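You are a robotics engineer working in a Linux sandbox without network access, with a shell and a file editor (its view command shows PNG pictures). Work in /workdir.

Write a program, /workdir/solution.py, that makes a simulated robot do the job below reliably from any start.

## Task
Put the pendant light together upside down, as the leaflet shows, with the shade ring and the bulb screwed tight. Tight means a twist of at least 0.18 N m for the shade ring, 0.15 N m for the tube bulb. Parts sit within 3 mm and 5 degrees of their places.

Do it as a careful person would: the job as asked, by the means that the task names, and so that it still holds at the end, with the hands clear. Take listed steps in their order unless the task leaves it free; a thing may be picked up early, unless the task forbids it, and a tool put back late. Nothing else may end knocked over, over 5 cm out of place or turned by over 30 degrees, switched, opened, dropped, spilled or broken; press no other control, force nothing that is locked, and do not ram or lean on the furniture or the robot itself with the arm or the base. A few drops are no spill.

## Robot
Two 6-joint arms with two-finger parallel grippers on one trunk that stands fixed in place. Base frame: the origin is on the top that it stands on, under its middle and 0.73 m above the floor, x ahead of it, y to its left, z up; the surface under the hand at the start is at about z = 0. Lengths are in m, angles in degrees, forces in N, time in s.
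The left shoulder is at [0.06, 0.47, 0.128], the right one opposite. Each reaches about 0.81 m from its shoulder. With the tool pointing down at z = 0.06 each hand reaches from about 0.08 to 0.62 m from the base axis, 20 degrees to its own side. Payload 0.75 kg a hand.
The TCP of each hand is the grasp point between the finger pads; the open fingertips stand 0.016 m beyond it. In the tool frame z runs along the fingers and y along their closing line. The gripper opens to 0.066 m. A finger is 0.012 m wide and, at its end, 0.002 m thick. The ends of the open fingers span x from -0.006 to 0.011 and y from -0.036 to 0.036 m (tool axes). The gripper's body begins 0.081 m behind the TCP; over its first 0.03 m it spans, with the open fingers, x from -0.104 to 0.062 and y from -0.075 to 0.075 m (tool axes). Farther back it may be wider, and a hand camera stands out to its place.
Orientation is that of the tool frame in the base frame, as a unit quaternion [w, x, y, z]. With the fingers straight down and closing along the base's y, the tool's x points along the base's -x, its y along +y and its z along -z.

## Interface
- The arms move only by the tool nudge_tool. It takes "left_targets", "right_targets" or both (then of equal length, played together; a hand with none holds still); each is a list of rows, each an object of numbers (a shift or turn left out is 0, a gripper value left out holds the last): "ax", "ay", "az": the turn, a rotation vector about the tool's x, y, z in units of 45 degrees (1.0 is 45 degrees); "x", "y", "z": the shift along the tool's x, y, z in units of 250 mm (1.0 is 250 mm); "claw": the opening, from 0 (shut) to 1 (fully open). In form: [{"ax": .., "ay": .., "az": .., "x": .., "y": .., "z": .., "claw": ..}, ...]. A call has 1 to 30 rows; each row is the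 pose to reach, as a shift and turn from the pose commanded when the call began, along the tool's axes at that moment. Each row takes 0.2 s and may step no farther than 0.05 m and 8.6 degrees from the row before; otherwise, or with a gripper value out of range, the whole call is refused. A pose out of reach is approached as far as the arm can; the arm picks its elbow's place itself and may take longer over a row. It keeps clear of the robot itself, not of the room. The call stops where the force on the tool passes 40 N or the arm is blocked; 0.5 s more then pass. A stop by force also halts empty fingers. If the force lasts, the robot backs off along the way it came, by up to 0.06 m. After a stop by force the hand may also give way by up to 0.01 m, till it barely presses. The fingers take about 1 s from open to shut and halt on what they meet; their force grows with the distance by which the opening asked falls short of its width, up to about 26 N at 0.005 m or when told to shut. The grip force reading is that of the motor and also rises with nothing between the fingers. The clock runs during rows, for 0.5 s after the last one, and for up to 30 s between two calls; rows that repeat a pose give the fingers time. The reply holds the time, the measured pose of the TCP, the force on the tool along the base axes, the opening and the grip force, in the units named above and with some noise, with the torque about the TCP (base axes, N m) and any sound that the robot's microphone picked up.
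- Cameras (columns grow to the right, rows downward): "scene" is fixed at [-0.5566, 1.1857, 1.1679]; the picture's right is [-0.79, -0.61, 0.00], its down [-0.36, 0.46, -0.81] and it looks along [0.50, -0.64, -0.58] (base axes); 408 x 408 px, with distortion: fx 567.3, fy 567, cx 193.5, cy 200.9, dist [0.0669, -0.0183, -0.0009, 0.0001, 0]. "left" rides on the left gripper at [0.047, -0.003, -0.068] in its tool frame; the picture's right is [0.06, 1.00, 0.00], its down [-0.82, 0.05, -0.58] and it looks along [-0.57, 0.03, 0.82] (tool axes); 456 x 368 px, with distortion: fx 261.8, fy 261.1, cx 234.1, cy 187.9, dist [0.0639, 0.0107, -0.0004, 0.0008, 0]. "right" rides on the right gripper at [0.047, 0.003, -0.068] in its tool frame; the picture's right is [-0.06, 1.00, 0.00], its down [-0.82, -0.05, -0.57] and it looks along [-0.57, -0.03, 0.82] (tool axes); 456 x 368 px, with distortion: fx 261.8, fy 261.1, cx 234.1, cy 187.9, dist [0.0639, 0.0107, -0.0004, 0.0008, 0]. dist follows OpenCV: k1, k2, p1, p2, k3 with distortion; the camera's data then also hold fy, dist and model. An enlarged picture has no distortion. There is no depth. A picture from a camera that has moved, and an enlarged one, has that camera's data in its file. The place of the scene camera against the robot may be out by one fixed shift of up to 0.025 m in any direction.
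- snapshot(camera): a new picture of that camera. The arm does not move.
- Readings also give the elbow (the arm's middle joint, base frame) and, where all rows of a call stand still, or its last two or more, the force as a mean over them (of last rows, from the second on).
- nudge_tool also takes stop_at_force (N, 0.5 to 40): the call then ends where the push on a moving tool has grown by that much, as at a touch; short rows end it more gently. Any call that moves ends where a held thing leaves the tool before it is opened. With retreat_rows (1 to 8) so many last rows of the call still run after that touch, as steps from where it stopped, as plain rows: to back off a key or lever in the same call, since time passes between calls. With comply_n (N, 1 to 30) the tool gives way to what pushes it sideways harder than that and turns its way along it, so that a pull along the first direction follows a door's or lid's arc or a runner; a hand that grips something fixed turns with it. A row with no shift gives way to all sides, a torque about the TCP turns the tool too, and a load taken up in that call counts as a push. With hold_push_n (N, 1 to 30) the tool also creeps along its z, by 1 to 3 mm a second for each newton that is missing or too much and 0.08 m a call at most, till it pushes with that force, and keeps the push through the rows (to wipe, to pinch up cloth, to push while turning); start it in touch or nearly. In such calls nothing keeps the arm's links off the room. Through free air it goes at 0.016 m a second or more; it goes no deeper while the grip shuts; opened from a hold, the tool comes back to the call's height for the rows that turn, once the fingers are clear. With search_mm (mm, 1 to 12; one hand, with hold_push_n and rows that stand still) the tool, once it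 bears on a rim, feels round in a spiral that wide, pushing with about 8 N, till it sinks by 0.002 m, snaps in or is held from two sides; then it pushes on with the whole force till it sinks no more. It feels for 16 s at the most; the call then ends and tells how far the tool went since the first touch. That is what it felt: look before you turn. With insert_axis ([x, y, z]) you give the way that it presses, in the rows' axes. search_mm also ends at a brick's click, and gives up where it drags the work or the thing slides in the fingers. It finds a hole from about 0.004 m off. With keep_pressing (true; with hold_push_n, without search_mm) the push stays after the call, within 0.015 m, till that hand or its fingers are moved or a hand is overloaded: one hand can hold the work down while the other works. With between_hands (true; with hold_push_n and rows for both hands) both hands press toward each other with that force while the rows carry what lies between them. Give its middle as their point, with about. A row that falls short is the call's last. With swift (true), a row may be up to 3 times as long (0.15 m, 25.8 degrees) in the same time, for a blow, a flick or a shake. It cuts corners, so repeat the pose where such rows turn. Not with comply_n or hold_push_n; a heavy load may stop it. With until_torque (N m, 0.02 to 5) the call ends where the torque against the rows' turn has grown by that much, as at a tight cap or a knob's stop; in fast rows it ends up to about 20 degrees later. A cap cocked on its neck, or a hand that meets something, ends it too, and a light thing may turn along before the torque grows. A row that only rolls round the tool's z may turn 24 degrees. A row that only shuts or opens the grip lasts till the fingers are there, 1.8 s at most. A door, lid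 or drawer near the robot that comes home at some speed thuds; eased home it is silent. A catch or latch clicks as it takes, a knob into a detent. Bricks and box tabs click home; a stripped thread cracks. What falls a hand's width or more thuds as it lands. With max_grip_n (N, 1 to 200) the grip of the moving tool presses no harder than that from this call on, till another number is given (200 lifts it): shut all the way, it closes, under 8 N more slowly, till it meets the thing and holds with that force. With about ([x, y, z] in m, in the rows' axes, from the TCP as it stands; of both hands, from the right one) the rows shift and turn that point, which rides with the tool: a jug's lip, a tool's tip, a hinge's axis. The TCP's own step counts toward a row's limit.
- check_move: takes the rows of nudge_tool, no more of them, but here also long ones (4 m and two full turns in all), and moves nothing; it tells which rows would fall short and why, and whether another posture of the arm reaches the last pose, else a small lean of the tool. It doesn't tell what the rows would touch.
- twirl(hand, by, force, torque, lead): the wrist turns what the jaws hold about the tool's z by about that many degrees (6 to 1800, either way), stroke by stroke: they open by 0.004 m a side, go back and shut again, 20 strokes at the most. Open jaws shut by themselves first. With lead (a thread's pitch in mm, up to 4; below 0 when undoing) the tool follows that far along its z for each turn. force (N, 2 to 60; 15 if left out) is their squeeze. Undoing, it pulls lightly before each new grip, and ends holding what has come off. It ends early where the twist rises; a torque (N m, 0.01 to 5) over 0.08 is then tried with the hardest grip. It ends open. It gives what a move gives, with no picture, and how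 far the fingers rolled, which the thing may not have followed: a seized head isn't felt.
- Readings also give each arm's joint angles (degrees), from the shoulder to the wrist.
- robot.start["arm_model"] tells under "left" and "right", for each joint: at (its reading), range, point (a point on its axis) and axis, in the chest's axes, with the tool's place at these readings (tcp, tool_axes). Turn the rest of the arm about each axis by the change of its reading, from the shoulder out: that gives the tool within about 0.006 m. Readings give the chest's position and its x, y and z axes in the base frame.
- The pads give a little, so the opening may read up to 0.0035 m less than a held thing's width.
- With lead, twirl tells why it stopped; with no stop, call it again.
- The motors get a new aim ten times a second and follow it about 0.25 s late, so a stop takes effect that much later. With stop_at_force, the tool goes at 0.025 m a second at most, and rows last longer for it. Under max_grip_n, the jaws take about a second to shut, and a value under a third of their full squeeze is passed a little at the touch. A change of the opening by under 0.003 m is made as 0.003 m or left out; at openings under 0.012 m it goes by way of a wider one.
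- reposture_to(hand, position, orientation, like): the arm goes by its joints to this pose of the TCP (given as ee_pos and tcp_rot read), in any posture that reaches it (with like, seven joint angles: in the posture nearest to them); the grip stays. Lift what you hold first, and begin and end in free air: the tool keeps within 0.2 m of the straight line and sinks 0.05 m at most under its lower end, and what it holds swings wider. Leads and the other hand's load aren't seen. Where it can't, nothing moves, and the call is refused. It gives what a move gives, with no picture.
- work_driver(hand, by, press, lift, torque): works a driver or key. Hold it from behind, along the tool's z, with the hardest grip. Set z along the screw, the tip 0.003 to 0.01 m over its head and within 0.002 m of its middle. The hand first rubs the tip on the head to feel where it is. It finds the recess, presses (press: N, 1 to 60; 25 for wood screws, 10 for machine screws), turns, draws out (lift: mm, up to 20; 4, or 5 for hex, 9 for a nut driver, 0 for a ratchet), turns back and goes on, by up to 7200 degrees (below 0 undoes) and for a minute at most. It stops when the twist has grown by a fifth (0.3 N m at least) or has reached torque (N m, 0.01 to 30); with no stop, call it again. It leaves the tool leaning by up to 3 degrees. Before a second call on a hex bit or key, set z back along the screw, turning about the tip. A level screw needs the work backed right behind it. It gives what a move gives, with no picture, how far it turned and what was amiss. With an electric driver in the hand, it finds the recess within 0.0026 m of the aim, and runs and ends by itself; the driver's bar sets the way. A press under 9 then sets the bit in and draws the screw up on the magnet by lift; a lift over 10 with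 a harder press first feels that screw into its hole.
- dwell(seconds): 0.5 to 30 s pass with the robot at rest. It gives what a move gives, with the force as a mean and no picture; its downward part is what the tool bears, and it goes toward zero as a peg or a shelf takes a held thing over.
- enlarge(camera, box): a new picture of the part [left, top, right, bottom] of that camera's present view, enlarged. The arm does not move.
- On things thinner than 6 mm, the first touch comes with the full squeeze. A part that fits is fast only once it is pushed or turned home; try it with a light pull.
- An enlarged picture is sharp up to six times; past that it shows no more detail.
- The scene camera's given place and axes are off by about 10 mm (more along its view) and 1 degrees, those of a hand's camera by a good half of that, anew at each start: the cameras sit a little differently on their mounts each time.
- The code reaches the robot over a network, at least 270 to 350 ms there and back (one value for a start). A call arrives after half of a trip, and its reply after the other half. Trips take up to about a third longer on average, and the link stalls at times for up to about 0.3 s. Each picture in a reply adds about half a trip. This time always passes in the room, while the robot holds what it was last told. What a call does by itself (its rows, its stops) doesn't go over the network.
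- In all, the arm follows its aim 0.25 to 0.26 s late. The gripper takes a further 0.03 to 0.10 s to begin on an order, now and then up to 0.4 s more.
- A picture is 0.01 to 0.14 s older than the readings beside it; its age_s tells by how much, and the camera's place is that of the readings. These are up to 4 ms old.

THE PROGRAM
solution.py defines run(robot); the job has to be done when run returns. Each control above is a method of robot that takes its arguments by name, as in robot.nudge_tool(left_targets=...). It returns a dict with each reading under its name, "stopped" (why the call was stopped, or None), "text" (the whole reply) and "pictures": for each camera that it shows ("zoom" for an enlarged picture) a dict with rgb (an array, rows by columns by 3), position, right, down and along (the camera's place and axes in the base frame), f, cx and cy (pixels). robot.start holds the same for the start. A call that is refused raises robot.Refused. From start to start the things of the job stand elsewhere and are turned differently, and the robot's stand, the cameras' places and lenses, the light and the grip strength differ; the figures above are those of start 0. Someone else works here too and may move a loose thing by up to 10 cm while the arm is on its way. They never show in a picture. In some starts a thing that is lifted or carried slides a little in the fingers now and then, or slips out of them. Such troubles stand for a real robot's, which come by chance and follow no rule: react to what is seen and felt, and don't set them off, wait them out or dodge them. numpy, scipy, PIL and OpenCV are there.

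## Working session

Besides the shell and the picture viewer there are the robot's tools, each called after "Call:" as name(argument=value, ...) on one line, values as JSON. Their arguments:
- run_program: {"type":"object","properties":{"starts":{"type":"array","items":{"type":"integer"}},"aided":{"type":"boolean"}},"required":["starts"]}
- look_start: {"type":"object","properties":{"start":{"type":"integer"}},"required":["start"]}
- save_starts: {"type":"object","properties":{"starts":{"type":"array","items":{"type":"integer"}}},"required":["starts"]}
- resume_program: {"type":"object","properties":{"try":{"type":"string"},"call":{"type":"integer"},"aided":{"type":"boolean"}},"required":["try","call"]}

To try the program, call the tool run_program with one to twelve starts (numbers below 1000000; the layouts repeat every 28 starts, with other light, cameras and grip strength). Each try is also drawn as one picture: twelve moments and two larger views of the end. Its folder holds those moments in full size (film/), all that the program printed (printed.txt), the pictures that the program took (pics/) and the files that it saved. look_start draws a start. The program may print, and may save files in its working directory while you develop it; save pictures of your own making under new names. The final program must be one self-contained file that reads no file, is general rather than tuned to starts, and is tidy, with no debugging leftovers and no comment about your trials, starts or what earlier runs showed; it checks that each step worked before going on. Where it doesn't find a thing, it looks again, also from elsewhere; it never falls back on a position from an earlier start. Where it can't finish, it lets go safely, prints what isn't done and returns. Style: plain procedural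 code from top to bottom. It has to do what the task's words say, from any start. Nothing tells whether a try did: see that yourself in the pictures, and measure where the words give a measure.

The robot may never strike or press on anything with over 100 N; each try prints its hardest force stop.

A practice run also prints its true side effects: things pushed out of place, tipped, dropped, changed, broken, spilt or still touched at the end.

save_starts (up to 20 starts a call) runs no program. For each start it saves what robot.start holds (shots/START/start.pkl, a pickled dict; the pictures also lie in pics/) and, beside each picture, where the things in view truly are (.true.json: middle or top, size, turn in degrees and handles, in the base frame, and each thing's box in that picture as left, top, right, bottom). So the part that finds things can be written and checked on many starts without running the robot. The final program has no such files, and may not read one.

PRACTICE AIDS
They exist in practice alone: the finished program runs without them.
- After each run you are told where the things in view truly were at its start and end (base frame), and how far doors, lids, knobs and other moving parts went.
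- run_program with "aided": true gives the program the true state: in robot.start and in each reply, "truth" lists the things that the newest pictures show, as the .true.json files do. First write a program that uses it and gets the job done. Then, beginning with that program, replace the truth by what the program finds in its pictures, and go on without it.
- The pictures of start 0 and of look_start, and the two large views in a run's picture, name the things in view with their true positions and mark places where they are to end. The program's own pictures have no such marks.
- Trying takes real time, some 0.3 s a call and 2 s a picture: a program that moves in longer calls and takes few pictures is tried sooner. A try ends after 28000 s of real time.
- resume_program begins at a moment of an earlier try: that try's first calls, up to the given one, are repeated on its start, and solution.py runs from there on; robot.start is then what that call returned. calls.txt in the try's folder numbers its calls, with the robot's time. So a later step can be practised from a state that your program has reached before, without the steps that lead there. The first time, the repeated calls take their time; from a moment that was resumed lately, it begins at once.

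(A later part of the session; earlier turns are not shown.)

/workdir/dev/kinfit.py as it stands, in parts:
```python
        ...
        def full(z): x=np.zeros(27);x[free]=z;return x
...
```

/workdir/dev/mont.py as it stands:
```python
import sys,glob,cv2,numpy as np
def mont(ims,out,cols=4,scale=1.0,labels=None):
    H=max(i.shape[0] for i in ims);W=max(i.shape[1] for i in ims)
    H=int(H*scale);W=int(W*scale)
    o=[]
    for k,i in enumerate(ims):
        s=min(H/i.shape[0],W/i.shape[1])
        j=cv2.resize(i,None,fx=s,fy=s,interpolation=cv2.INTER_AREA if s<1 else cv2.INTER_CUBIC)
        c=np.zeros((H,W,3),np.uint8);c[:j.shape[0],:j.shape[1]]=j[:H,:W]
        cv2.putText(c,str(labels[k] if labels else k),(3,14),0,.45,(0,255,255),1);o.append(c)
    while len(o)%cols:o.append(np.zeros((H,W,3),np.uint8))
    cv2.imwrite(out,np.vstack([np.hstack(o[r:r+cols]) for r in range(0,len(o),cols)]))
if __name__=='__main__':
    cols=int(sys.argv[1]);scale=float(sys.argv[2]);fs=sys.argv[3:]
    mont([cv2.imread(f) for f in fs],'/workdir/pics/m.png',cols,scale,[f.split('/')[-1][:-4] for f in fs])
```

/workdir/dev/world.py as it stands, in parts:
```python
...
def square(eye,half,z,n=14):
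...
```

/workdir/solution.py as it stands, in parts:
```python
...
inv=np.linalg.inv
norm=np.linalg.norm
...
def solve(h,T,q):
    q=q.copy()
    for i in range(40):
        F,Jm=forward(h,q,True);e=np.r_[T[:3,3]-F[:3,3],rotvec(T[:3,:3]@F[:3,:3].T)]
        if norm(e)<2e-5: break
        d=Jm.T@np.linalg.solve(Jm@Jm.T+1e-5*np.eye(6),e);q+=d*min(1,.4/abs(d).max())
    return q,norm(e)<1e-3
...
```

View /workdir/pics/m.png

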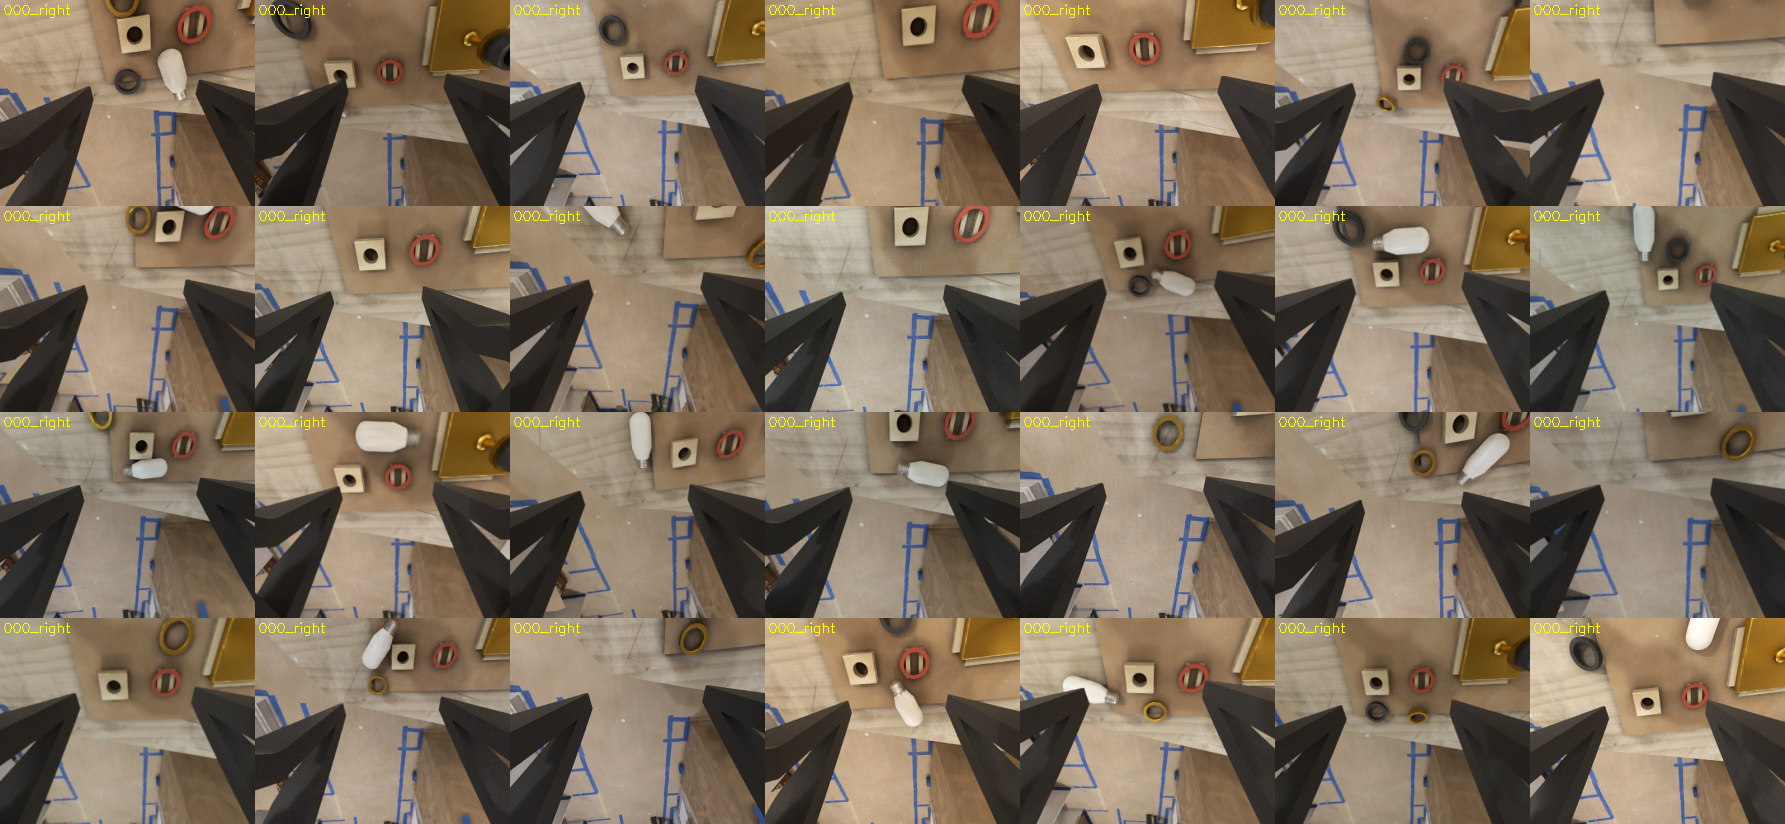

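```bash
mkdir -p /workdir/src; cd /workdir/src; cat > a_base.py <<'EOF'
"""Put the pendant light together: collar, shade, washer, shade ring, bulb.

Lengths are in metres, angles in radians unless a name or call says degrees.
A pose is a 4 x 4 matrix. A part's own frame has z along its axis and its origin
in the middle of its lower end.
"""
import itertools

import cv2
import numpy as np
from numpy.linalg import inv, norm
from scipy.ndimage import map_coordinates
from scipy.optimize import least_squares
from scipy.spatial.transform import Rotation

# ---------------------------------------------------------------- the kit

BOARD_TOP = 0.012
BOARD_HALF = (0.15, 0.31)
PLATE_TOP = 0.032
PLATE_HALF = 0.0597
SOCKET_TOP = 0.142
SHADE_RADIUS = 0.0945
SHADE_HEIGHT = 0.043
BULB_LENGTH = 0.11
BULB_RADIUS = 0.0215


def ring_profile(outer, inner, height, bevel):
    return [(inner + bevel, 0), (outer - bevel, 0), (outer, bevel), (outer, height - bevel),
            (outer - bevel, height), (inner + bevel, height), (inner, height - bevel),
            (inner, bevel), (inner + bevel, 0)]


# Each round part as the (radius, height) corners of its section.
PROFILE = {
    "body": [(0, 0.110), (0.019, 0.110), (0.019, 0.140), (0.0172, SOCKET_TOP), (0, SOCKET_TOP)],
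    "collar": ring_profile(0.0265, 0.0195, 0.012, 0.0009),
    "washer": ring_profile(0.027, 0.0193, 0.004, 0.0002),
    "ring": ring_profile(0.0263, 0.0191, 0.014, 0.0009),
    "shade": [(0.0205, 0), (0.048, 0), (0.095, 0.031), (0.095, SHADE_HEIGHT), (0.0935, SHADE_HEIGHT),
              (0.0935, 0.0315), (0.047, 0.0025), (0.0205, 0.0025), (0.0205, 0)],
    "bulb": [(0, 0), (0.005, 0), (0.0132, 0.007), (0.0132, 0.027), (BULB_RADIUS, 0.052),
             (BULB_RADIUS, 0.089), (0.0199, 0.097), (0.0152, 0.104), (0.008, 0.1085), (0, BULB_LENGTH)],
}
HEIGHT = {name: max(z for _, z in corners) for name, corners in PROFILE.items()}
RADIUS = {name: max(r for r, _ in corners) for name, corners in PROFILE.items()}
COLOUR = {"body": "black", "collar": "gold", "washer": "red", "ring": "black", "bulb": "white"}
# Height of each part's lower end when it is home.
SEAT = {"collar": 0.112, "shade": 0.124, "washer": 0.127, "ring": 0.131, "bulb": 0.121}

# ---------------------------------------------------------------- the robot

HANDS = ("right", "left")
JOINTS = [0, 1, 3, 4, 5, 6]     # of the seven readings, those that move
FINGERTIP = 0.016               # beyond the TCP
FULL_OPENING = 0.066
PLAY = np.radians([0.3, 0.6, 0.3, 0.12, 0.2, 0.3])      # how far friction holds each joint back
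SAG = np.radians([0, -0.8, -0.5, 0, 0, 0])              # first guess of what gravity adds
# Likely size of an arm's reading errors: six joint offsets, then the camera's shift and turn.
ERROR_SIZE = np.r_[np.radians([1.2, 0.8, 0.8, 2.5, 2.5, 2.5]), [0.006] * 3, np.radians([0.7] * 3)]

link = {}           # the robot and its newest readings
arms = {}           # per hand: joint model, reading errors, commanded joints
places = {}         # pose of each thing as last seen
sightings = []      # measurements that the calibration rests on
fitted = []         # parts that are on the body


# ---------------------------------------------------------------- poses

def frame(turn=np.eye(3), place=(0, 0, 0)):
    pose = np.eye(4)
    pose[:3, :3] = turn
    pose[:3, 3] = place
    return pose


def rotation(vector):
    return cv2.Rodrigues(np.asarray(vector, float))[0]


def rotation_vector(turn):
    return Rotation.from_matrix(turn).as_rotvec()


def motion(six):
    return frame(rotation(six[3:6]), six[:3])


def difference(first, second):
    """Shift and turn from one pose to another, along the first one's axes."""
    change = inv(first) @ second
    return np.r_[change[:3, 3], rotation_vector(change[:3, :3])]


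def carry(pose, points):
    return np.asarray(points) @ pose[:3, :3].T + pose[:3, 3]


def shifted(pose, shift):
    return frame(pose[:3, :3], pose[:3, 3] + shift)


def spin(degrees):
    return frame(rotation([0, 0, np.radians(degrees)]))


def downward(yaw, lean=0):
    """Tool pointing down, its camera looking along yaw; lean turns it about the closing line."""
    return spin(yaw)[:3, :3] @ np.diag([-1.0, 1, -1]) @ rotation([0, np.radians(lean), 0])


def tilt(pose):
    """Degrees between a pose's z axis and the vertical."""
    return np.degrees(np.arccos(min(1, abs(pose[2, 2]))))


def middle(name, pose):
    return carry(pose, [0, 0, HEIGHT[name] / 2])


def unit(vectors):
    return vectors / (norm(vectors, axis=-1, keepdims=True) + 1e-12)


# ---------------------------------------------------------------- arm model

def call(control, **arguments):
    reply = getattr(link["robot"], control)(**arguments)
    if "left_ee_pos" in reply:
        link["now"] = reply
    return reply


def reading(hand, name):
    return link["now"][f"{hand}_{name}"]


def forward(hand, angles):
    """The tool's pose at these joint angles, and its Jacobian."""
    arm, pose, axes, points = arms[hand], np.eye(4), [], []
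    for axis, point, angle in zip(arm["axis"], arm["point"], angles - arm["at"]):
        axes.append(pose[:3, :3] @ axis)
        points.append(carry(pose, point))
        turn = rotation(axis * angle)
        pose = pose @ frame(turn, point - turn @ point)
    pose = pose @ arm["tool"]
    return pose, np.c_[np.cross(axes, pose[:3, 3] - points), axes].T


def inverse(hand, target, angles):
    """Joint angles for a pose, sought from the given ones, and whether they reach it."""
    for _ in range(40):
        pose, jacobian = forward(hand, angles)
        miss = np.r_[target[:3, 3] - pose[:3, 3], rotation_vector(target[:3, :3] @ pose[:3, :3].T)]
        if norm(miss) < 2e-5:
            break
        change = jacobian.T @ np.linalg.solve(jacobian @ jacobian.T + 1e-5 * np.eye(6), miss)
        angles = angles + change * min(1, 0.4 / abs(change).max())
    return angles, norm(miss) < 1e-3


def read_pose(hand):
    w, x, y, z = reading(hand, "tcp_rot")
    return frame(Rotation.from_quat([x, y, z, w]).as_matrix(), reading(hand, "ee_pos"))


def read_joints(hand, pose=None):
    """The joint readings, made finer by the pose reading."""
    coarse = np.radians(reading(hand, "joint angles"))[JOINTS]
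    return inverse(hand, read_pose(hand) if pose is None else pose, coarse)[0]


def tool_pose(hand):
    """Where the tool truly is."""
    return forward(hand, read_joints(hand) + arms[hand]["error"][:6])[0]


def wrist_offset(hand, pose):
    """From the shoulder to the wrist, with the tool at this pose."""
    return pose[:3, 3] - arms[hand]["hand length"] * pose[:3, 2] - arms[hand]["point"][1]


def posture(hand, target):
    """Joint readings at which the tool truly has this pose; None if that is not well in reach."""
    arm, wrist = arms[hand], wrist_offset(hand, target)
    if norm(wrist) > arm["reach"]:
        return None
    angles = np.array([np.arctan2(wrist[1], wrist[0]), 0.2, 1.4, 0, 1.2, 0])
    turn = forward(hand, angles)[0][:3, :3]
    turn = rotation(np.cross(turn[:, 2], target[:3, 2])) @ turn
    angles[5] = rotation_vector(turn.T @ target[:3, :3])[2]
    angles, reached = inverse(hand, target, angles)
    angles = (angles - arm["error"][:6] + np.pi) % (2 * np.pi) - np.pi
    low, high = arm["range"].T
    inside = np.all((angles > low + 0.08) & (angles < high - 0.08))
    return angles if reached and inside and angles[4] > 0.25 else None


def picture_pose(picture):
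    axes = np.c_[picture["right"], picture["down"], picture["along"]]
    return frame(Rotation.from_matrix(axes).as_matrix(), picture["position"])


def set_up(robot):
    for store in (link, arms, places, sightings, fitted):
        store.clear()
    link.update(robot=robot, now=robot.start)
    chest = np.array(robot.start["chest position"])
    for hand in HANDS:
        model = robot.start["arm_model"][hand]
        point = np.array(model["point"])[JOINTS] + chest
        tool = frame(Rotation.from_matrix(np.array(model["tool_axes"]).T).as_matrix(), model["tcp"] + chest)
        arms[hand] = {
            "axis": unit(np.array(model["axis"])[JOINTS]), "point": point, "tool": tool,
            "at": np.radians(model["at"])[JOINTS], "range": np.radians(model["range"])[JOINTS],
            "hand length": norm(tool[:3, 3] - point[4]),
            "reach": 0.99 * (norm(point[2] - point[1]) + norm(point[4] - point[2])),
            "mount": inv(read_pose(hand)) @ picture_pose(robot.start["pictures"][hand]),
            "error": np.zeros(12), "sag": SAG.copy(), "holds": None,
        }
        arms[hand]["aim"] = read_joints(hand)


# ---------------------------------------------------------------- moving

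def play(hand, path, claw=None, **options):
    """Send commanded poses as rows. Returns why the arm stopped early, or None."""
    arm = arms[hand]
    for first in range(0, len(path), 28):
        start, rows = forward(hand, arm["aim"])[0], []
        for pose in path[first:first + 28]:
            step = difference(start, pose) / np.r_[[0.25] * 3, [np.pi / 4] * 3]
            rows.append(dict(zip(("x", "y", "z", "ax", "ay", "az"), map(float, step))))
            arm["aim"] = inverse(hand, pose, arm["aim"])[0]
        if claw is not None:
            rows[0]["claw"] = claw
        stopped = call("nudge_tool", **{hand + "_targets": rows}, **options)["stopped"]
        if stopped:
            arm["aim"] = read_joints(hand) + arm["sag"] / 2
            return stopped
    return None


def straight(hand, aim, stride):
    """Commanded poses on a straight line from the present aim to a new one."""
    begin = arms[hand]["aim"]
    start, end = forward(hand, begin)[0][:3, 3], forward(hand, aim)[0][:3, 3]
    count = int(norm(end - start) / stride) + 1
    while True:
        path = [frame(forward(hand, begin + (aim - begin) * part)[0][:3, :3], start + (end - start) * part)
                for part in np.linspace(0, 1, count + 1)]
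        turn = np.degrees(max(norm(difference(a, b)[3:]) for a, b in zip(path, path[1:])))
        if turn <= 8:
            return path[1:]
        count = max(count + 1, int(count * turn / 8))


def move(hand, target, claw=None, stride=0.03, **options):
    """Go straight to a true pose, aiming past it by what friction and gravity will take off."""
    arm, goal, before = arms[hand], posture(hand, target), read_joints(hand)
    if goal is None:
        raise RuntimeError(f"the {hand} hand can't reach the place")
    way = np.sign(goal - before) * (abs(goal - before) > np.radians([0.08, 0.15, 0.15, 0.15, 0.15, 0.3]))
    aim = np.where(way != 0, goal + arm["sag"] + PLAY * way, arm["aim"])
    stopped = play(hand, straight(hand, aim, stride), claw, **options)
    if stopped:
        raise RuntimeError(f"the {hand} hand was {stopped}")
    after = read_joints(hand)
    went = (after - before) * way > np.radians([0.08, 0.25, 0.3, 0.2, 0.35, 0.3])
    trust = np.where(abs(goal - before) > 0.02, 1, 0.6)
    arm["sag"] += went * trust * (aim - after - PLAY * way - arm["sag"])


def trim(hand, place, point=np.zeros(3), tolerance=0.0006):
    """Bring a point that rides with the tool over a place, by small turns of the wrist."""
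    arm = arms[hand]
    for _ in range(7):
        angles = read_joints(hand)
        pose, jacobian = forward(hand, angles + arm["error"][:6])
        lever = pose[:3, :3] @ point
        miss = (place - pose[:3, 3] - lever)[:2]
        if norm(miss) < tolerance:
            return
        effect = (jacobian[:3] + np.cross(jacobian[3:].T, lever).T)[:2]
        used = [3, 4] if norm(miss) < 0.004 and abs(np.linalg.det(effect[:, 3:5])) > 0.015 else None
        if used is None:
            change = np.linalg.lstsq(jacobian, np.r_[miss, 0, 0, 0, 0], rcond=1e-2)[0]
        else:
            change = np.zeros(6)
            change[used] = np.linalg.solve(effect[:, used], miss)
        change[abs(change) * norm(effect, axis=0) < 0.00035] = 0
        turning_back = (arm["aim"] - angles - arm["sag"]) * change < 0
        play(hand, straight(hand, arm["aim"] + change + turning_back * np.sign(change) * PLAY / 2, 0.01))


def set_claw(hand, opening):
    play(hand, [forward(hand, arms[hand]["aim"])[0]], min(1.0, opening / FULL_OPENING))
EOF
cat > b_vision.py <<'EOF'


# ---------------------------------------------------------------- pictures

def sigmoid(x):
    return 1 / (1 + np.exp(-x))


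def colour_maps(rgb):
    """For each colour of the kit, how well each pixel matches it."""
    smooth = cv2.GaussianBlur(rgb.astype(np.float32), (0, 0), 0.6)
    logs = np.log(smooth + 12)
    red, yellow, light = logs[..., 0] - logs[..., 1], logs[..., 1] - logs[..., 2], logs.mean(2)
    lively = light + 1.5 * np.maximum(red + yellow, -0.1)
    return {
        "rgb": smooth,
        "gold": sigmoid((yellow - 0.55) * 8) * sigmoid((0.6 - red) * 10),
        "red": sigmoid((red - 0.52) * 10) * sigmoid((0.6 - yellow) * 8),
        "black": sigmoid((np.percentile(lively[:200], 65) - 0.75 - lively) * 5),
        "white": 0.8 * (light - 2 * abs(red) - 2 * np.maximum(yellow, -0.05)),
    }


def project(view, points):
    """Pixels of points given in the camera's frame."""
    depth = np.maximum(points[:, 2], 1e-3)
    x, y = np.clip(points[:, 0] / depth, -3, 3), np.clip(points[:, 1] / depth, -3, 3)
    k1, k2, p1, p2, _ = view["dist"]
    r2 = np.minimum(x * x + y * y, 2)
    scale = 1 + k1 * r2 + k2 * r2 * r2
    return np.c_[view["f"] * (x * scale + 2 * p1 * x * y + p2 * (r2 + 2 * x * x)) + view["cx"],
                 view["fy"] * (y * scale + 2 * p2 * x * y + p1 * (r2 + 2 * y * y)) + view["cy"]]


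def sample(image, pixels, outside=0.0):
    return map_coordinates(image, [pixels[..., 1], pixels[..., 0]], order=1, cval=outside)


def mount(hand, error=None):
    """The camera's true pose in the tool's frame."""
    error = arms[hand]["error"] if error is None else error
    return arms[hand]["mount"] @ motion(error[6:])


def camera_pose(view, error=None):
    error = arms[view["hand"]]["error"] if error is None else error
    return forward(view["hand"], view["joints"] + error[:6])[0] @ mount(view["hand"], error)


def finger_corners(opening, side, back):
    """The corners of a finger's section, this far back from its tip."""
    inner, outer = opening / 2, opening / 2 + 0.002 + min(0.47 * back, 0.025)
    return [(x, side * y, FINGERTIP - back)
            for x in (0.009 + 0.19 * back, -0.002 - 0.2 * back) for y in (inner, outer)]


def look(hand):
    """Take a picture with a hand's camera and mark what its own fingers hide."""
    view = dict(call("snapshot", camera=hand)["pictures"][hand], hand=hand, opening=reading(hand, "grip_width"))
    view["joints"] = read_joints(hand, picture_pose(view) @ inv(arms[hand]["mount"]))
    view["maps"] = colour_maps(view["rgb"])
    fingers = np.zeros(view["rgb"].shape[:2], np.uint8)
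    for side in (-1, 1):
        corners = sum((finger_corners(view["opening"], side, back) for back in np.arange(0, 0.075, 0.01)), [])
        pixels = project(view, carry(inv(mount(hand)), corners))
        cv2.fillConvexPoly(fingers, cv2.convexHull(pixels.astype(np.int32)), 1)
    view["free"] = 1.0 - cv2.dilate(fingers, np.ones((9, 9), np.uint8))
    return view


# ---------------------------------------------------------------- edges of the parts

def first_hit(profile, eye, rays):
    """How far along each ray (in ray lengths) it meets a round part; inf if it doesn't."""
    corners = np.array(profile)
    (r0, z0), (dr, dz) = corners[:-1].T, np.diff(corners, axis=0).T
    flat = abs(dz) < 1e-6
    with np.errstate(all="ignore"):
        start, growth = r0 + dr / dz * (eye[2] - z0), dr / dz * rays[:, 2:]
        a = (rays[:, :2] ** 2).sum(1)[:, None] - growth ** 2
        b = (rays[:, :2] @ eye[:2])[:, None] - start * growth
        root = np.sqrt(b * b - a * (eye[:2] @ eye[:2] - start ** 2))
        far = np.where(flat, (z0 - eye[2]) / rays[:, 2:], np.stack([(root - b) / a, (-root - b) / a]))
        radius = np.hypot(eye[0] + far * rays[:, :1], eye[1] + far * rays[:, 1:2])
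        part = np.where(flat, (radius - r0) / dr, (eye[2] + far * rays[:, 2:] - z0) / dz)
    return np.where((part >= 0) & (part <= 1) & (far > 0), far, np.inf).min((0, 2))


def circle(radius, height, count):
    """Points of a level circle and its direction there."""
    angle = np.arange(count) * 2 * np.pi / count
    cos, sin = np.cos(angle), np.sin(angle)
    return np.c_[radius * cos, radius * sin, np.full(count, height)], np.c_[-sin, cos, 0 * sin]


def outline(profile, eye):
    """Points on a round part's outline as seen from the eye, with outward normals."""
    pieces = []
    for (r0, z0), (r1, z1) in zip(profile, profile[1:]):
        if r0 > 0:
            pieces.append(circle(r0, z0, 48))
        if abs(z1 - z0) > 0.001:
            slope = (r1 - r0) / (z1 - z0)
            cos = (r0 + slope * (eye[2] - z0)) / max(np.hypot(*eye[:2]), 1e-6)
            if abs(cos) < 1:
                count = int(abs(z1 - z0) / 0.003) + 1
                heights = z0 + (z1 - z0) * (np.arange(count) + 0.5) / count
                radii = r0 + slope * (heights - z0)
                for angle in np.arctan2(eye[1], eye[0]) + np.array([1, -1]) * np.arccos(cos):
                    out = np.array([np.cos(angle), np.sin(angle)])
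                    pieces.append((np.c_[radii[:, None] * out, heights], np.tile([*slope * out, 1], (count, 1))))
    points, along = map(np.vstack, zip(*pieces))
    normals = unit(np.cross(along, points - eye))
    ahead, behind = (np.isfinite(first_hit(profile, eye, points + gap * normals - eye)) for gap in (1e-4, -1e-4))
    normals[ahead] *= -1
    return points[ahead != behind], normals[ahead != behind]


def facing(points, along, eye, outward):
    """Edge points with their normals across the line of sight, on the outward side."""
    normals = unit(np.cross(along, points - eye))
    return points, normals * np.sign((normals * outward).sum(-1))[:, None]


def body_edges(eye):
    points, normals = outline(PROFILE["body"], eye)
    upper = points[:, 2] > 0.113
    edges = [(points[upper], normals[upper], "black")]
    for out in np.array([(1, 0, 0), (0, 1, 0), (-1, 0, 0), (0, -1, 0)]):
        if eye @ out < PLATE_HALF:
            along = np.cross([0, 0, 1], out)
            points = PLATE_HALF * (out + np.linspace(-0.9, 0.9, 14)[:, None] * along) + [0, 0, PLATE_TOP]
            stem = [(0, PLATE_TOP), (0.012, PLATE_TOP), (0.028, 0.09), (0.028, 0.145), (0, 0.145)]
            points = points[first_hit(stem, eye, points - eye) > 1]
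            edges.append((*facing(points, along, eye, out), "gold"))
    return edges


def shade_edges(eye):
    edges = []
    for radius, height, count, side in ((0.0935, SHADE_HEIGHT, 96, 1), (0.0205, 0.0025, 40, -1)):
        points, along = circle(radius, height, count)
        seen = first_hit(PROFILE["shade"], eye, points - eye) > 0.97
        edges.append((*facing(points[seen], along[seen], eye, side * points[seen] * [1, 1, 0]), "white"))
    return edges


def finger_edges(eye, opening):
    """The upper, end and inner edge of both fingers."""
    edges = []
    for side in (-1, 1):
        upper = np.array([0.009, side * opening / 2, FINGERTIP])
        lower = np.array([-0.0017, side * opening / 2, FINGERTIP])
        for start, along, outward in ((upper, np.array([0.18, side * 0.47, -1]) * 0.025, (1, 0, 0)),
                                      (upper, lower - upper, (0, -side, 0)),
                                      (lower, np.array([-0.16, 0, -1]) * 0.03, (0, -side, 0))):
            points = start + np.linspace(0.12, 0.88, 14)[:, None] * along
            edges.append((*facing(points, along, eye, np.array(outward)), "black"))
    return edges


def visible_edges(view, name, pose, blockers):
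    """Edges of a thing at a pose (camera frame) that are in the picture and not hidden."""
    eye = inv(pose)[:3, 3]
    if name == "fingers":
        return finger_edges(eye, view["opening"])
    if name == "body":
        edges = body_edges(eye)
    elif name == "shade":
        edges = shade_edges(eye)
    else:
        edges = [(*outline(PROFILE[name], eye), COLOUR[name])]
    visible = []
    for points, normals, colour in edges:
        seen = sample(view["free"], project(view, carry(pose, points))) > 0.9
        for other, other_pose in blockers:
            there = inv(other_pose) @ pose
            source = carry(there, eye)
            for gap in (-0.0015, 0.0015):
                seen &= first_hit(PROFILE[other], source, carry(there, points + gap * normals) - source) > 0.98
        visible.append((points[seen], normals[seen], colour))
    return visible


def find_edges(view, colour, points, normals, span):
    """Along each normal (camera frame), the pixel where the colour ends, and how clearly."""
    pixels = project(view, points)
    across = unit(project(view, points + 1e-4 * normals) - pixels)
    steps = np.arange(-span - 2, span + 2.01, 0.5)
    line = pixels[:, None] + steps[:, None] * across[:, None]
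    match = sample(view["maps"][colour], line, np.nan)
    fall, steps, rows = np.nan_to_num(match[:, :-6] - match[:, 6:]), steps[3:-3], np.arange(len(points))
    best = np.argmax(fall * (1 - 0.3 * (steps / (span + 1)) ** 2), 1)
    strength = fall[rows, best]
    rgb = np.stack([sample(view["maps"]["rgb"][..., channel], line) for channel in range(3)], -1)
    change = norm(rgb[:, 2:-4] - rgb[:, 4:-2], axis=2)
    best = np.argmax(np.where(abs(np.arange(len(steps)) - best[:, None]) <= 3, change, -1), 1)
    best = np.clip(best, 1, len(steps) - 2)
    before, peak, after = (change[rows, best + k] for k in (-1, 0, 1))
    offset = steps[best] + 0.5 * np.clip(0.5 * (before - after) / np.minimum(before - 2 * peak + after, -1e-6), -1, 1)
    return pixels + offset[:, None] * across, across, np.clip(strength / 0.3, 0, 1) * (strength > 0.1)


def fit(view, name, guess, doubt, span, blockers=()):
    """Fit a thing's edges to a picture from a guessed pose (camera frame).

    doubt is the likely error of the guess along the thing's own axes, span how far (m) to seek.
    Gives the pose, the weight matrix of that measurement, and the count and share of edges that agree.
    """
    change, prior = np.zeros(6), np.diag(1 / np.square(doubt))
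    reach = np.clip(view["f"] * span / norm(carry(guess, [0, 0, HEIGHT.get(name, 0)])), 3, 30)
    for pixel_span in np.geomspace(reach, 2, 5):
        pose, found = guess @ motion(change), []
        for points, normals, colour in visible_edges(view, name, pose, blockers):
            if len(points):
                found.append((points, *find_edges(view, colour, carry(pose, points),
                                                  normals @ pose[:3, :3].T, pixel_span)))
        if not found:
            return {"pose": guess, "count": 0, "share": 0}
        points, pixels, across, clear = map(np.concatenate, zip(*found))
        for _ in range(5):
            misses = [((project(view, carry(guess @ motion(change + nudge), points)) - pixels) * across).sum(1)
                      for nudge in np.vstack([np.zeros(6), 1e-5 * np.eye(6)])]
            miss, slope = misses[0], (np.array(misses[1:]) - misses[0]).T / 1e-5
            weight = clear / (1 + (miss / (pixel_span / 3.5)) ** 2) / (pixel_span / 2) ** 2
            weights = slope.T @ (slope * weight[:, None])
            change -= np.linalg.solve(weights + prior, slope.T @ (weight * miss) + prior @ change)
    agree = (abs(miss) < 1.2) & (clear > 0.4)
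    return {"pose": guess @ motion(change), "weights": weights, "count": agree.sum(), "share": agree.mean()}


def doubt(sideways, upward, tilt_degrees, spin_degrees=0.01):
    return np.r_[sideways, sideways, upward, np.radians([tilt_degrees, tilt_degrees, spin_degrees])]


# ---------------------------------------------------------------- calibration

def note(view, name, result):
    """Keep a measurement of the fingers or of a thing at rest for the calibration."""
    floor = doubt(0.0002, 0.0003, 0.15, 0.15) if name == "fingers" else doubt(0.0006, 0.0006, 0.2, 0.2)
    spread = inv(result["weights"] + 1e-3 * np.eye(6)) + np.diag(floor ** 2)
    sightings.append({"hand": view["hand"], "joints": view["joints"], "name": name, "pose": result["pose"],
                      "scale": np.linalg.cholesky(inv(spread)).T})


def calibrate():
    """Find the joint offsets and camera places that best explain all sightings."""
    names = sorted({seen["name"] for seen in sightings} - {"fingers"})

    def unpack(values):
        errors = dict(zip(HANDS, values[:24].reshape(2, 12) * ERROR_SIZE))
        slides = values[24:].reshape(-1, 3) * [0.02, 0.02, 0.2]
        return errors, {name: shifted(places[name], [x, y, 0]) @ spin(np.degrees(turn))
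                        for name, (x, y, turn) in zip(names, slides)}

    def misfit(values):
        errors, poses = unpack(values)
        parts = [values]
        for seen in sightings:
            error = errors[seen["hand"]]
            if seen["name"] == "fingers":
                expected = inv(mount(seen["hand"], error))
            else:
                expected = inv(camera_pose(seen, error)) @ poses[seen["name"]]
            miss = seen["scale"] @ difference(seen["pose"], expected)
            parts.append(miss / (1 + miss @ miss / 25) ** 0.35)
        return np.concatenate(parts)

    start = np.r_[np.concatenate([arms[hand]["error"] / ERROR_SIZE for hand in HANDS]), np.zeros(3 * len(names))]
    errors, poses = unpack(least_squares(misfit, start, ftol=1e-4, max_nfev=25).x)
    places.update(poses)
    for hand in HANDS:
        arms[hand]["error"] = errors[hand]


def sight_fingers(view):
    """Measure where the camera sits, from the edges of the fingers in its picture."""
    guess = inv(mount(view["hand"]))
    edges = finger_edges(inv(guess)[:3, 3], view["opening"])
    points, normals = (np.vstack([edge[k] for edge in edges]) for k in (0, 1))

    def contrast(pose):
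        inside, outside = (sample(view["maps"]["black"], project(view, carry(pose, points + gap * normals)))
                           for gap in (-0.0012, 0.0012))
        return (inside - outside).sum()

    steps = np.arange(-0.015, 0.0151, 0.0015)
    guess = max((shifted(guess, shift) for shift in itertools.product(steps, steps, steps[::2])), key=contrast)
    result = fit(view, "fingers", guess, doubt(0.004, 0.004, 1, 1), 0.003)
    if result["share"] > 0.5:
        note(view, "fingers", result)
    return result["share"] > 0.5
EOF
cat > /workdir/dev/harness.py <<'EOF'


# ======== dev harness (not part of the final program)
import pickle as _pk, os as _os, traceback as _tb
np.set_printoptions(precision=2, suppress=True, linewidth=200)
_LOG = []
_NAMES = {'collar': 'brass collar', 'shade': 'enamel shade', 'washer': 'fibre washer', 'ring': 'shade ring', 'bulb': 'tube bulb', 'body': 'pendant body'}
class _Rec:
    def __init__(s, robot, old=None, upto=0):
        s.robot = robot; s.old = old; s.upto = upto
        s.start = old[0][2] if old else robot.start
        s.Refused = getattr(robot, 'Refused', ValueError)
        _LOG.clear(); _LOG.append(('start', {}, dict(s.start)))
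    def __getattr__(s, name):
        def f(**k):
            i = len(_LOG)
            if i <= s.upto:
                if i >= len(s.old): raise SystemExit('end of log')
                if s.old[i][0] != name: raise SystemExit('replay differs at %d: %s vs %s' % (i, s.old[i][0], name))
                r = s.old[i][2]
            else: r = getattr(s.robot, name)(**k)
            _LOG.append((name, k, dict(r))); return r
        return f
def truth(name):
    for e in _LOG[::-1]:
        for t in e[2].get('truth', []):
            if t['name'] == _NAMES.get(name, name): return t
_run = run
def run(robot):
    old = _pk.load(open('/workdir/runs/%s/log.pkl' % _RESUME[0], 'rb')) if _RESUME else None
    try: _run(_Rec(robot, old, _RESUME[1] if _RESUME else 0))
    finally: _pk.dump(_LOG, open('log.pkl', 'wb'))
EOF
cat > /workdir/dev/collect.py <<'EOF'


def run(robot):
    set_up(robot)
    Z=.3
    move('right',frame(downward(90),[.3,-.45,Z]));move('left',frame(downward(-90),[.27,.43,Z]))
    for h,s,ys in(('right',1,(-.45,-.29,-.15)),('left',-1,(.43,.28,.15))):
        for i,y in enumerate(ys):
            move(h,frame(downward(90*s),[.28,y,Z]));look(h)
            if i==0:
                set_claw(h,.025);look(h);set_claw(h,1)
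        b=np.array(truth('body')['centre'])
        move(h,frame(downward(40*s,-10),[b[0]-.07,b[1]-s*.08,.24]));look(h)
        if h=='right':
            for n in('collar','ring','bulb'):
                c=np.array(truth(n)['centre']) if truth(n) else None
                if c is not None and c[1]<.0:
                    d=c-arms[h]['point'][1];yaw=np.degrees(np.arctan2(d[1],d[0]));R=downward(yaw);p=c+R[:,0]*.02
                    if posture(h,frame(R,[*p[:2],.19])) is not None:move(h,frame(R,[*p[:2],.19]));look(h)
        move(h,frame(downward(90*s),[.28,ys[0],Z]))
EOF
cat > /workdir/mk.sh <<'EOF'
#!/bin/bash
# mk.sh "<files>" [try call]
cd /workdir
{ cat $1; if [ -n "$2" ]; then echo "_RESUME=('$2',$3)"; else echo "_RESUME=None"; fi; cat dev/harness.py; } > solution.py
python3 -m py_compile solution.py
EOF
chmod +x /workdir/mk.sh; cd /workdir; ./mk.sh "src/a_base.py src/b_vision.py dev/collect.py"; python3 - <<'EOF'
import pickle
exec(open('/workdir/src/a_base.py').read())
class R: start=pickle.load(open('/workdir/shots/0/start.pkl','rb'))
set_up(R);print(arms['right']['reach'],arms['right']['hand length'])
for h,T in(('right',frame(downward(90),[.3,-.45,.3])),('left',frame(downward(-90),[.28,.15,.3])),('right',frame(downward(40,-10),[.245,-.04,.24]))):print(np.degrees(posture(h,T)).round())
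EOF
```

```text
0.5998866511068889 0.19973817862391757
[  5. -21.  97.  -0. 104. -85.]
[ 55.   8.  66.  -0. 106. -35.]
[69. 16. 67. -5. 88. 28.]
```

Call:
run_program(starts=[1,5,6,9,12,14,16,19,21,23,26,15], aided=true)

```text
start 1: the program ran to its end; ended at 44 s after 30 calls; force stops 0; side effects: none; picture: runs/023_start1/film.png
truly, at the start (base frame, m): brass collar middle [0.332, 0.105, 0.018], turned -171.0 degrees; enamel shade middle [0.3, 0.28, 0.034], turned 66.0 degrees; fibre washer middle [0.375, -0.15, 0.022], turned -90.0 degrees; shade ring middle [0.281, -0.312, 0.019], turned -34.0 degrees; tube bulb middle [0.444, -0.3, 0.033], turned -31.0 degrees; pendant body middle [0.315, -0.01, 0.077], turned -90.0 degrees; light kit board middle [0.315, -0.01, 0.017], turned -90.0 degrees; leaflet middle [0.568, 0.37, 0.133], turned -90.0 degrees
truly, at the end (base frame, m): brass collar middle [0.332, 0.105, 0.018], turned -171.0 degrees; enamel shade middle [0.3, 0.28, 0.034], turned 66.0 degrees; fibre washer middle [0.375, -0.15, 0.022], turned -90.0 degrees; shade ring middle [0.281, -0.312, 0.019], turned -34.0 degrees; tube bulb middle [0.444, -0.3, 0.033], turned -31.0 degrees; leaflet middle [0.568, 0.37, 0.133], turned -90.0 degrees

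start 5: the program ran to its end; ended at 43 s after 30 calls; force stops 0; side effects: none; picture: runs/023_start5/film.png
truly, at the start (base frame, m): brass collar middle [0.45, -0.263, 0.016], turned 158.0 degrees; enamel shade middle [0.267, 0.27, 0.034], turned -22.0 degrees; fibre washer middle [0.375, -0.1, 0.022], turned -90.0 degrees; shade ring middle [0.319, -0.182, 0.019], turned -33.0 degrees; tube bulb middle [0.207, 0.015, 0.034], turned 116.0 degrees; pendant body middle [0.315, 0.04, 0.077], turned -90.0 degrees; light kit board middle [0.315, 0.04, 0.017], turned -90.0 degrees
truly, at the end (base frame, m): brass collar middle [0.45, -0.263, 0.016], turned 158.0 degrees; enamel shade middle [0.267, 0.27, 0.034], turned -22.0 degrees; fibre washer middle [0.375, -0.1, 0.022], turned -90.0 degrees; shade ring middle [0.319, -0.182, 0.019], turned -33.0 degrees; tube bulb middle [0.207, 0.015, 0.034], turned 116.0 degrees; leaflet middle [0.568, 0.42, 0.133], turned -90.0 degrees

start 6: the program ran to its end; ended at 46 s after 32 calls; force stops 0; side effects: none; picture: runs/023_start6/film.png
truly, at the start (base frame, m): brass collar middle [0.148, -0.152, 0.018], turned 160.0 degrees; enamel shade middle [0.226, 0.234, 0.034], turned 58.0 degrees; fibre washer middle [0.325, -0.15, 0.022], turned -90.0 degrees; shade ring middle [0.151, -0.051, 0.019], turned -85.0 degrees; tube bulb middle [0.293, -0.344, 0.021], turned -99.0 degrees; leaflet middle [0.518, 0.37, 0.133], turned -90.0 degrees; pendant body middle [0.265, -0.01, 0.077], turned -90.0 degrees; light kit board middle [0.265, -0.01, 0.017], turned -90.0 degrees; orange-banded battery pack middle [0.7, 0.73, 0.193], turned -82.0 degrees
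truly, at the end (base frame, m): brass collar middle [0.148, -0.152, 0.018], turned 160.0 degrees; enamel shade middle [0.226, 0.234, 0.034], turned 58.0 degrees; fibre washer middle [0.325, -0.15, 0.022], turned -90.0 degrees; shade ring middle [0.151, -0.051, 0.019], turned -85.0 degrees; tube bulb middle [0.293, -0.344, 0.021], turned -99.0 degrees; leaflet middle [0.518, 0.37, 0.133], turned -90.0 degrees

start 9: the program ran to its end; ended at 47 s after 32 calls; force stops 0; side effects: none; picture: runs/023_start9/film.png
truly, at the start (base frame, m): brass collar middle [0.461, -0.145, 0.018], turned -162.0 degrees; enamel shade middle [0.245, 0.207, 0.034], turned -147.0 degrees; fibre washer middle [0.375, -0.15, 0.022], turned -90.0 degrees; shade ring middle [0.21, -0.236, 0.019], turned 141.0 degrees; tube bulb middle [0.377, -0.423, 0.022], turned 130.0 degrees; pendant body middle [0.315, -0.01, 0.077], turned -90.0 degrees; light kit board middle [0.315, -0.01, 0.017], turned -90.0 degrees
truly, at the end (base frame, m): brass collar middle [0.461, -0.145, 0.018], turned -162.0 degrees; enamel shade middle [0.245, 0.207, 0.034], turned -147.0 degrees; fibre washer middle [0.375, -0.15, 0.022], turned -90.0 degrees; shade ring middle [0.21, -0.236, 0.019], turned 141.0 degrees; tube bulb middle [0.377, -0.423, 0.022], turned 130.0 degrees; leaflet middle [0.568, 0.37, 0.133], turned -90.0 degrees

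start 12: the program ran to its end; ended at 46 s after 32 calls; force stops 0; side effects: none; picture: runs/023_start12/film.png
truly, at the start (base frame, m): brass collar middle [0.156, -0.052, 0.015], turned 8.0 degrees; enamel shade middle [0.282, 0.261, 0.034], turned -152.0 degrees; fibre washer middle [0.375, -0.1, 0.022], turned -90.0 degrees; shade ring middle [0.29, -0.262, 0.019], turned -112.0 degrees; tube bulb middle [0.312, -0.168, 0.034], turned -89.0 degrees; pendant body middle [0.315, 0.04, 0.077], turned -90.0 degrees; light kit board middle [0.315, 0.04, 0.017], turned -90.0 degrees; leaflet middle [0.568, 0.42, 0.133], turned -90.0 degrees
truly, at the end (base frame, m): brass collar middle [0.156, -0.052, 0.015], turned 8.0 degrees; enamel shade middle [0.282, 0.261, 0.034], turned -152.0 degrees; fibre washer middle [0.375, -0.1, 0.022], turned -90.0 degrees; shade ring middle [0.29, -0.262, 0.019], turned -112.0 degrees; tube bulb middle [0.312, -0.168, 0.034], turned -89.0 degrees; leaflet middle [0.568, 0.42, 0.133], turned -90.0 degrees

start 14: the program ran to its end; ended at 47 s after 32 calls; force stops 0; side effects: none; picture: runs/023_start14/film.png
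truly, at the start (base frame, m): brass collar middle [0.268, -0.336, 0.013], turned 92.0 degrees; enamel shade middle [0.264, 0.261, 0.034], turned -114.0 degrees; fibre washer middle [0.325, -0.15, 0.022], turned -90.0 degrees; shade ring middle [0.176, -0.2, 0.019], turned -94.0 degrees; tube bulb middle [0.374, -0.24, 0.034], turned -85.0 degrees; pendant body middle [0.265, -0.01, 0.077], turned -90.0 degrees; light kit board middle [0.265, -0.01, 0.017], turned -90.0 degrees
truly, at the end (base frame, m): brass collar middle [0.268, -0.336, 0.013], turned 92.0 degrees; enamel shade middle [0.264, 0.261, 0.034], turned -114.0 degrees; fibre washer middle [0.325, -0.15, 0.022], turned -90.0 degrees; shade ring middle [0.176, -0.2, 0.019], turned -94.0 degrees; tube bulb middle [0.374, -0.24, 0.034], turned -85.0 degrees; leaflet middle [0.518, 0.37, 0.133], turned -90.0 degrees

start 16: the program ran to its end; ended at 50 s after 32 calls; force stops 0; side effects: none; picture: runs/023_start16/film.png
truly, at the start (base frame, m): brass collar middle [0.262, -0.318, 0.018], turned 65.0 degrees; enamel shade middle [0.296, 0.196, 0.034], turned 132.0 degrees; fibre washer middle [0.375, -0.15, 0.022], turned -90.0 degrees; shade ring middle [0.211, -0.04, 0.019], turned 93.0 degrees; tube bulb middle [0.342, -0.342, 0.022], turned -3.0 degrees; pendant body middle [0.315, -0.01, 0.077], turned -90.0 degrees; light kit board middle [0.315, -0.01, 0.017], turned -90.0 degrees
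truly, at the end (base frame, m): brass collar middle [0.262, -0.318, 0.018], turned 65.0 degrees; enamel shade middle [0.296, 0.196, 0.034], turned 132.0 degrees; fibre washer middle [0.375, -0.15, 0.022], turned -90.0 degrees; shade ring middle [0.211, -0.04, 0.019], turned 93.0 degrees; tube bulb middle [0.342, -0.342, 0.022], turned -3.0 degrees; leaflet middle [0.568, 0.37, 0.133], turned -90.0 degrees

start 19: the program ran to its end; ended at 47 s after 32 calls; force stops 0; side effects: none; picture: runs/023_start19/film.png
truly, at the start (base frame, m): brass collar middle [0.433, -0.368, 0.018], turned 61.0 degrees; enamel shade middle [0.225, 0.155, 0.034], turned -112.0 degrees; fibre washer middle [0.375, -0.2, 0.022], turned -90.0 degrees; shade ring middle [0.347, -0.378, 0.016], turned -54.0 degrees; tube bulb middle [0.446, -0.258, 0.034], turned -51.0 degrees; leaflet middle [0.568, 0.32, 0.133], turned -90.0 degrees; orange-banded battery pack middle [0.75, 0.68, 0.193], turned -82.0 degrees; pendant body middle [0.315, -0.06, 0.077], turned -90.0 degrees; light kit board middle [0.315, -0.06, 0.017], turned -90.0 degrees
truly, at the end (base frame, m): brass collar middle [0.433, -0.368, 0.018], turned 61.0 degrees; enamel shade middle [0.225, 0.155, 0.034], turned -112.0 degrees; fibre washer middle [0.375, -0.2, 0.022], turned -90.0 degrees; shade ring middle [0.347, -0.378, 0.016], turned -54.0 degrees; tube bulb middle [0.446, -0.258, 0.034], turned -51.0 degrees; leaflet middle [0.568, 0.32, 0.133], turned -90.0 degrees

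start 21: the program ran to its end; ended at 45 s after 32 calls; force stops 0; side effects: none; picture: runs/023_start21/film.png
truly, at the start (base frame, m): brass collar middle [0.299, -0.092, 0.018], turned -175.0 degrees; enamel shade middle [0.328, 0.246, 0.034], turned -112.0 degrees; fibre washer middle [0.375, -0.1, 0.022], turned -90.0 degrees; shade ring middle [0.172, -0.149, 0.019], turned 119.0 degrees; tube bulb middle [0.141, -0.103, 0.025], turned -93.0 degrees; pendant body middle [0.315, 0.04, 0.077], turned -90.0 degrees; light kit board middle [0.315, 0.04, 0.017], turned -90.0 degrees; leaflet middle [0.568, 0.42, 0.133], turned -90.0 degrees
truly, at the end (base frame, m): brass collar middle [0.299, -0.092, 0.018], turned -175.0 degrees; enamel shade middle [0.328, 0.246, 0.034], turned -112.0 degrees; fibre washer middle [0.375, -0.1, 0.022], turned -90.0 degrees; shade ring middle [0.172, -0.149, 0.019], turned 119.0 degrees; tube bulb middle [0.141, -0.103, 0.025], turned -93.0 degrees; leaflet middle [0.568, 0.42, 0.133], turned -90.0 degrees

start 23: the program ran to its end; ended at 49 s after 32 calls; force stops 0; side effects: none; picture: runs/023_start23/film.png
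truly, at the start (base frame, m): brass collar middle [0.342, -0.214, 0.018], turned -92.0 degrees; enamel shade middle [0.238, 0.222, 0.034], turned -179.0 degrees; fibre washer middle [0.275, -0.1, 0.022], turned -90.0 degrees; shade ring middle [0.223, -0.276, 0.017], turned -115.0 degrees; tube bulb middle [0.206, -0.143, 0.034], turned 170.0 degrees; pendant body middle [0.215, 0.04, 0.077], turned -90.0 degrees; light kit board middle [0.215, 0.04, 0.017], turned -90.0 degrees
truly, at the end (base frame, m): brass collar middle [0.342, -0.214, 0.018], turned -92.0 degrees; enamel shade middle [0.238, 0.222, 0.034], turned -179.0 degrees; fibre washer middle [0.275, -0.1, 0.022], turned -90.0 degrees; shade ring middle [0.223, -0.276, 0.017], turned -115.0 degrees; tube bulb middle [0.206, -0.143, 0.034], turned 170.0 degrees; leaflet middle [0.468, 0.42, 0.133], turned -90.0 degrees

start 26: the program ran to its end; ended at 49 s after 32 calls; force stops 0; side effects: none; picture: runs/023_start26/film.png
truly, at the start (base frame, m): brass collar middle [0.472, -0.106, 0.016], turned 74.0 degrees; enamel shade middle [0.254, 0.24, 0.034], turned -70.0 degrees; fibre washer middle [0.375, -0.1, 0.022], turned -90.0 degrees; shade ring middle [0.453, -0.211, 0.019], turned -25.0 degrees; tube bulb middle [0.172, -0.071, 0.034], turned 16.0 degrees; pendant body middle [0.315, 0.04, 0.077], turned -90.0 degrees; light kit board middle [0.315, 0.04, 0.017], turned -90.0 degrees; leaflet middle [0.568, 0.42, 0.133], turned -90.0 degrees
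truly, at the end (base frame, m): brass collar middle [0.472, -0.106, 0.016], turned 74.0 degrees; enamel shade middle [0.254, 0.24, 0.034], turned -70.0 degrees; fibre washer middle [0.375, -0.1, 0.022], turned -90.0 degrees; shade ring middle [0.453, -0.211, 0.019], turned -25.0 degrees; tube bulb middle [0.172, -0.071, 0.034], turned 16.0 degrees; leaflet middle [0.568, 0.42, 0.133], turned -90.0 degrees

start 15: the program ran to its end; ended at 43 s after 30 calls; force stops 0; side effects: none; picture: runs/023_start15/film.png
truly, at the start (base frame, m): brass collar middle [0.19, -0.147, 0.018], turned -19.0 degrees; enamel shade middle [0.27, 0.207, 0.034], turned -103.0 degrees; fibre washer middle [0.375, -0.15, 0.022], turned -90.0 degrees; shade ring middle [0.206, 0.007, 0.019], turned -30.0 degrees; tube bulb middle [0.3, -0.168, 0.034], turned 87.0 degrees; pendant body middle [0.315, -0.01, 0.077], turned -90.0 degrees; light kit board middle [0.315, -0.01, 0.017], turned -90.0 degrees; leaflet middle [0.568, 0.37, 0.133], turned -90.0 degrees
truly, at the end (base frame, m): brass collar middle [0.19, -0.147, 0.018], turned -19.0 degrees; enamel shade middle [0.27, 0.207, 0.034], turned -103.0 degrees; fibre washer middle [0.375, -0.15, 0.022], turned -90.0 degrees; shade ring middle [0.206, 0.007, 0.019], turned -30.0 degrees; tube bulb middle [0.3, -0.168, 0.034], turned 87.0 degrees; leaflet middle [0.568, 0.37, 0.133], turned -90.0 degrees
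```

```bash
cd /workdir; ls runs | tail -12
```

```text
023_start1
023_start12
023_start14
023_start15
023_start16
023_start19
023_start21
023_start23
023_start26
023_start5
023_start6
023_start9
```

```bash
cd /workdir; python3 dev/mont.py 4 1 $(ls runs/023_start9/pics/*.png | tail -n +4 | head -12)
```

```text
(no output)
```

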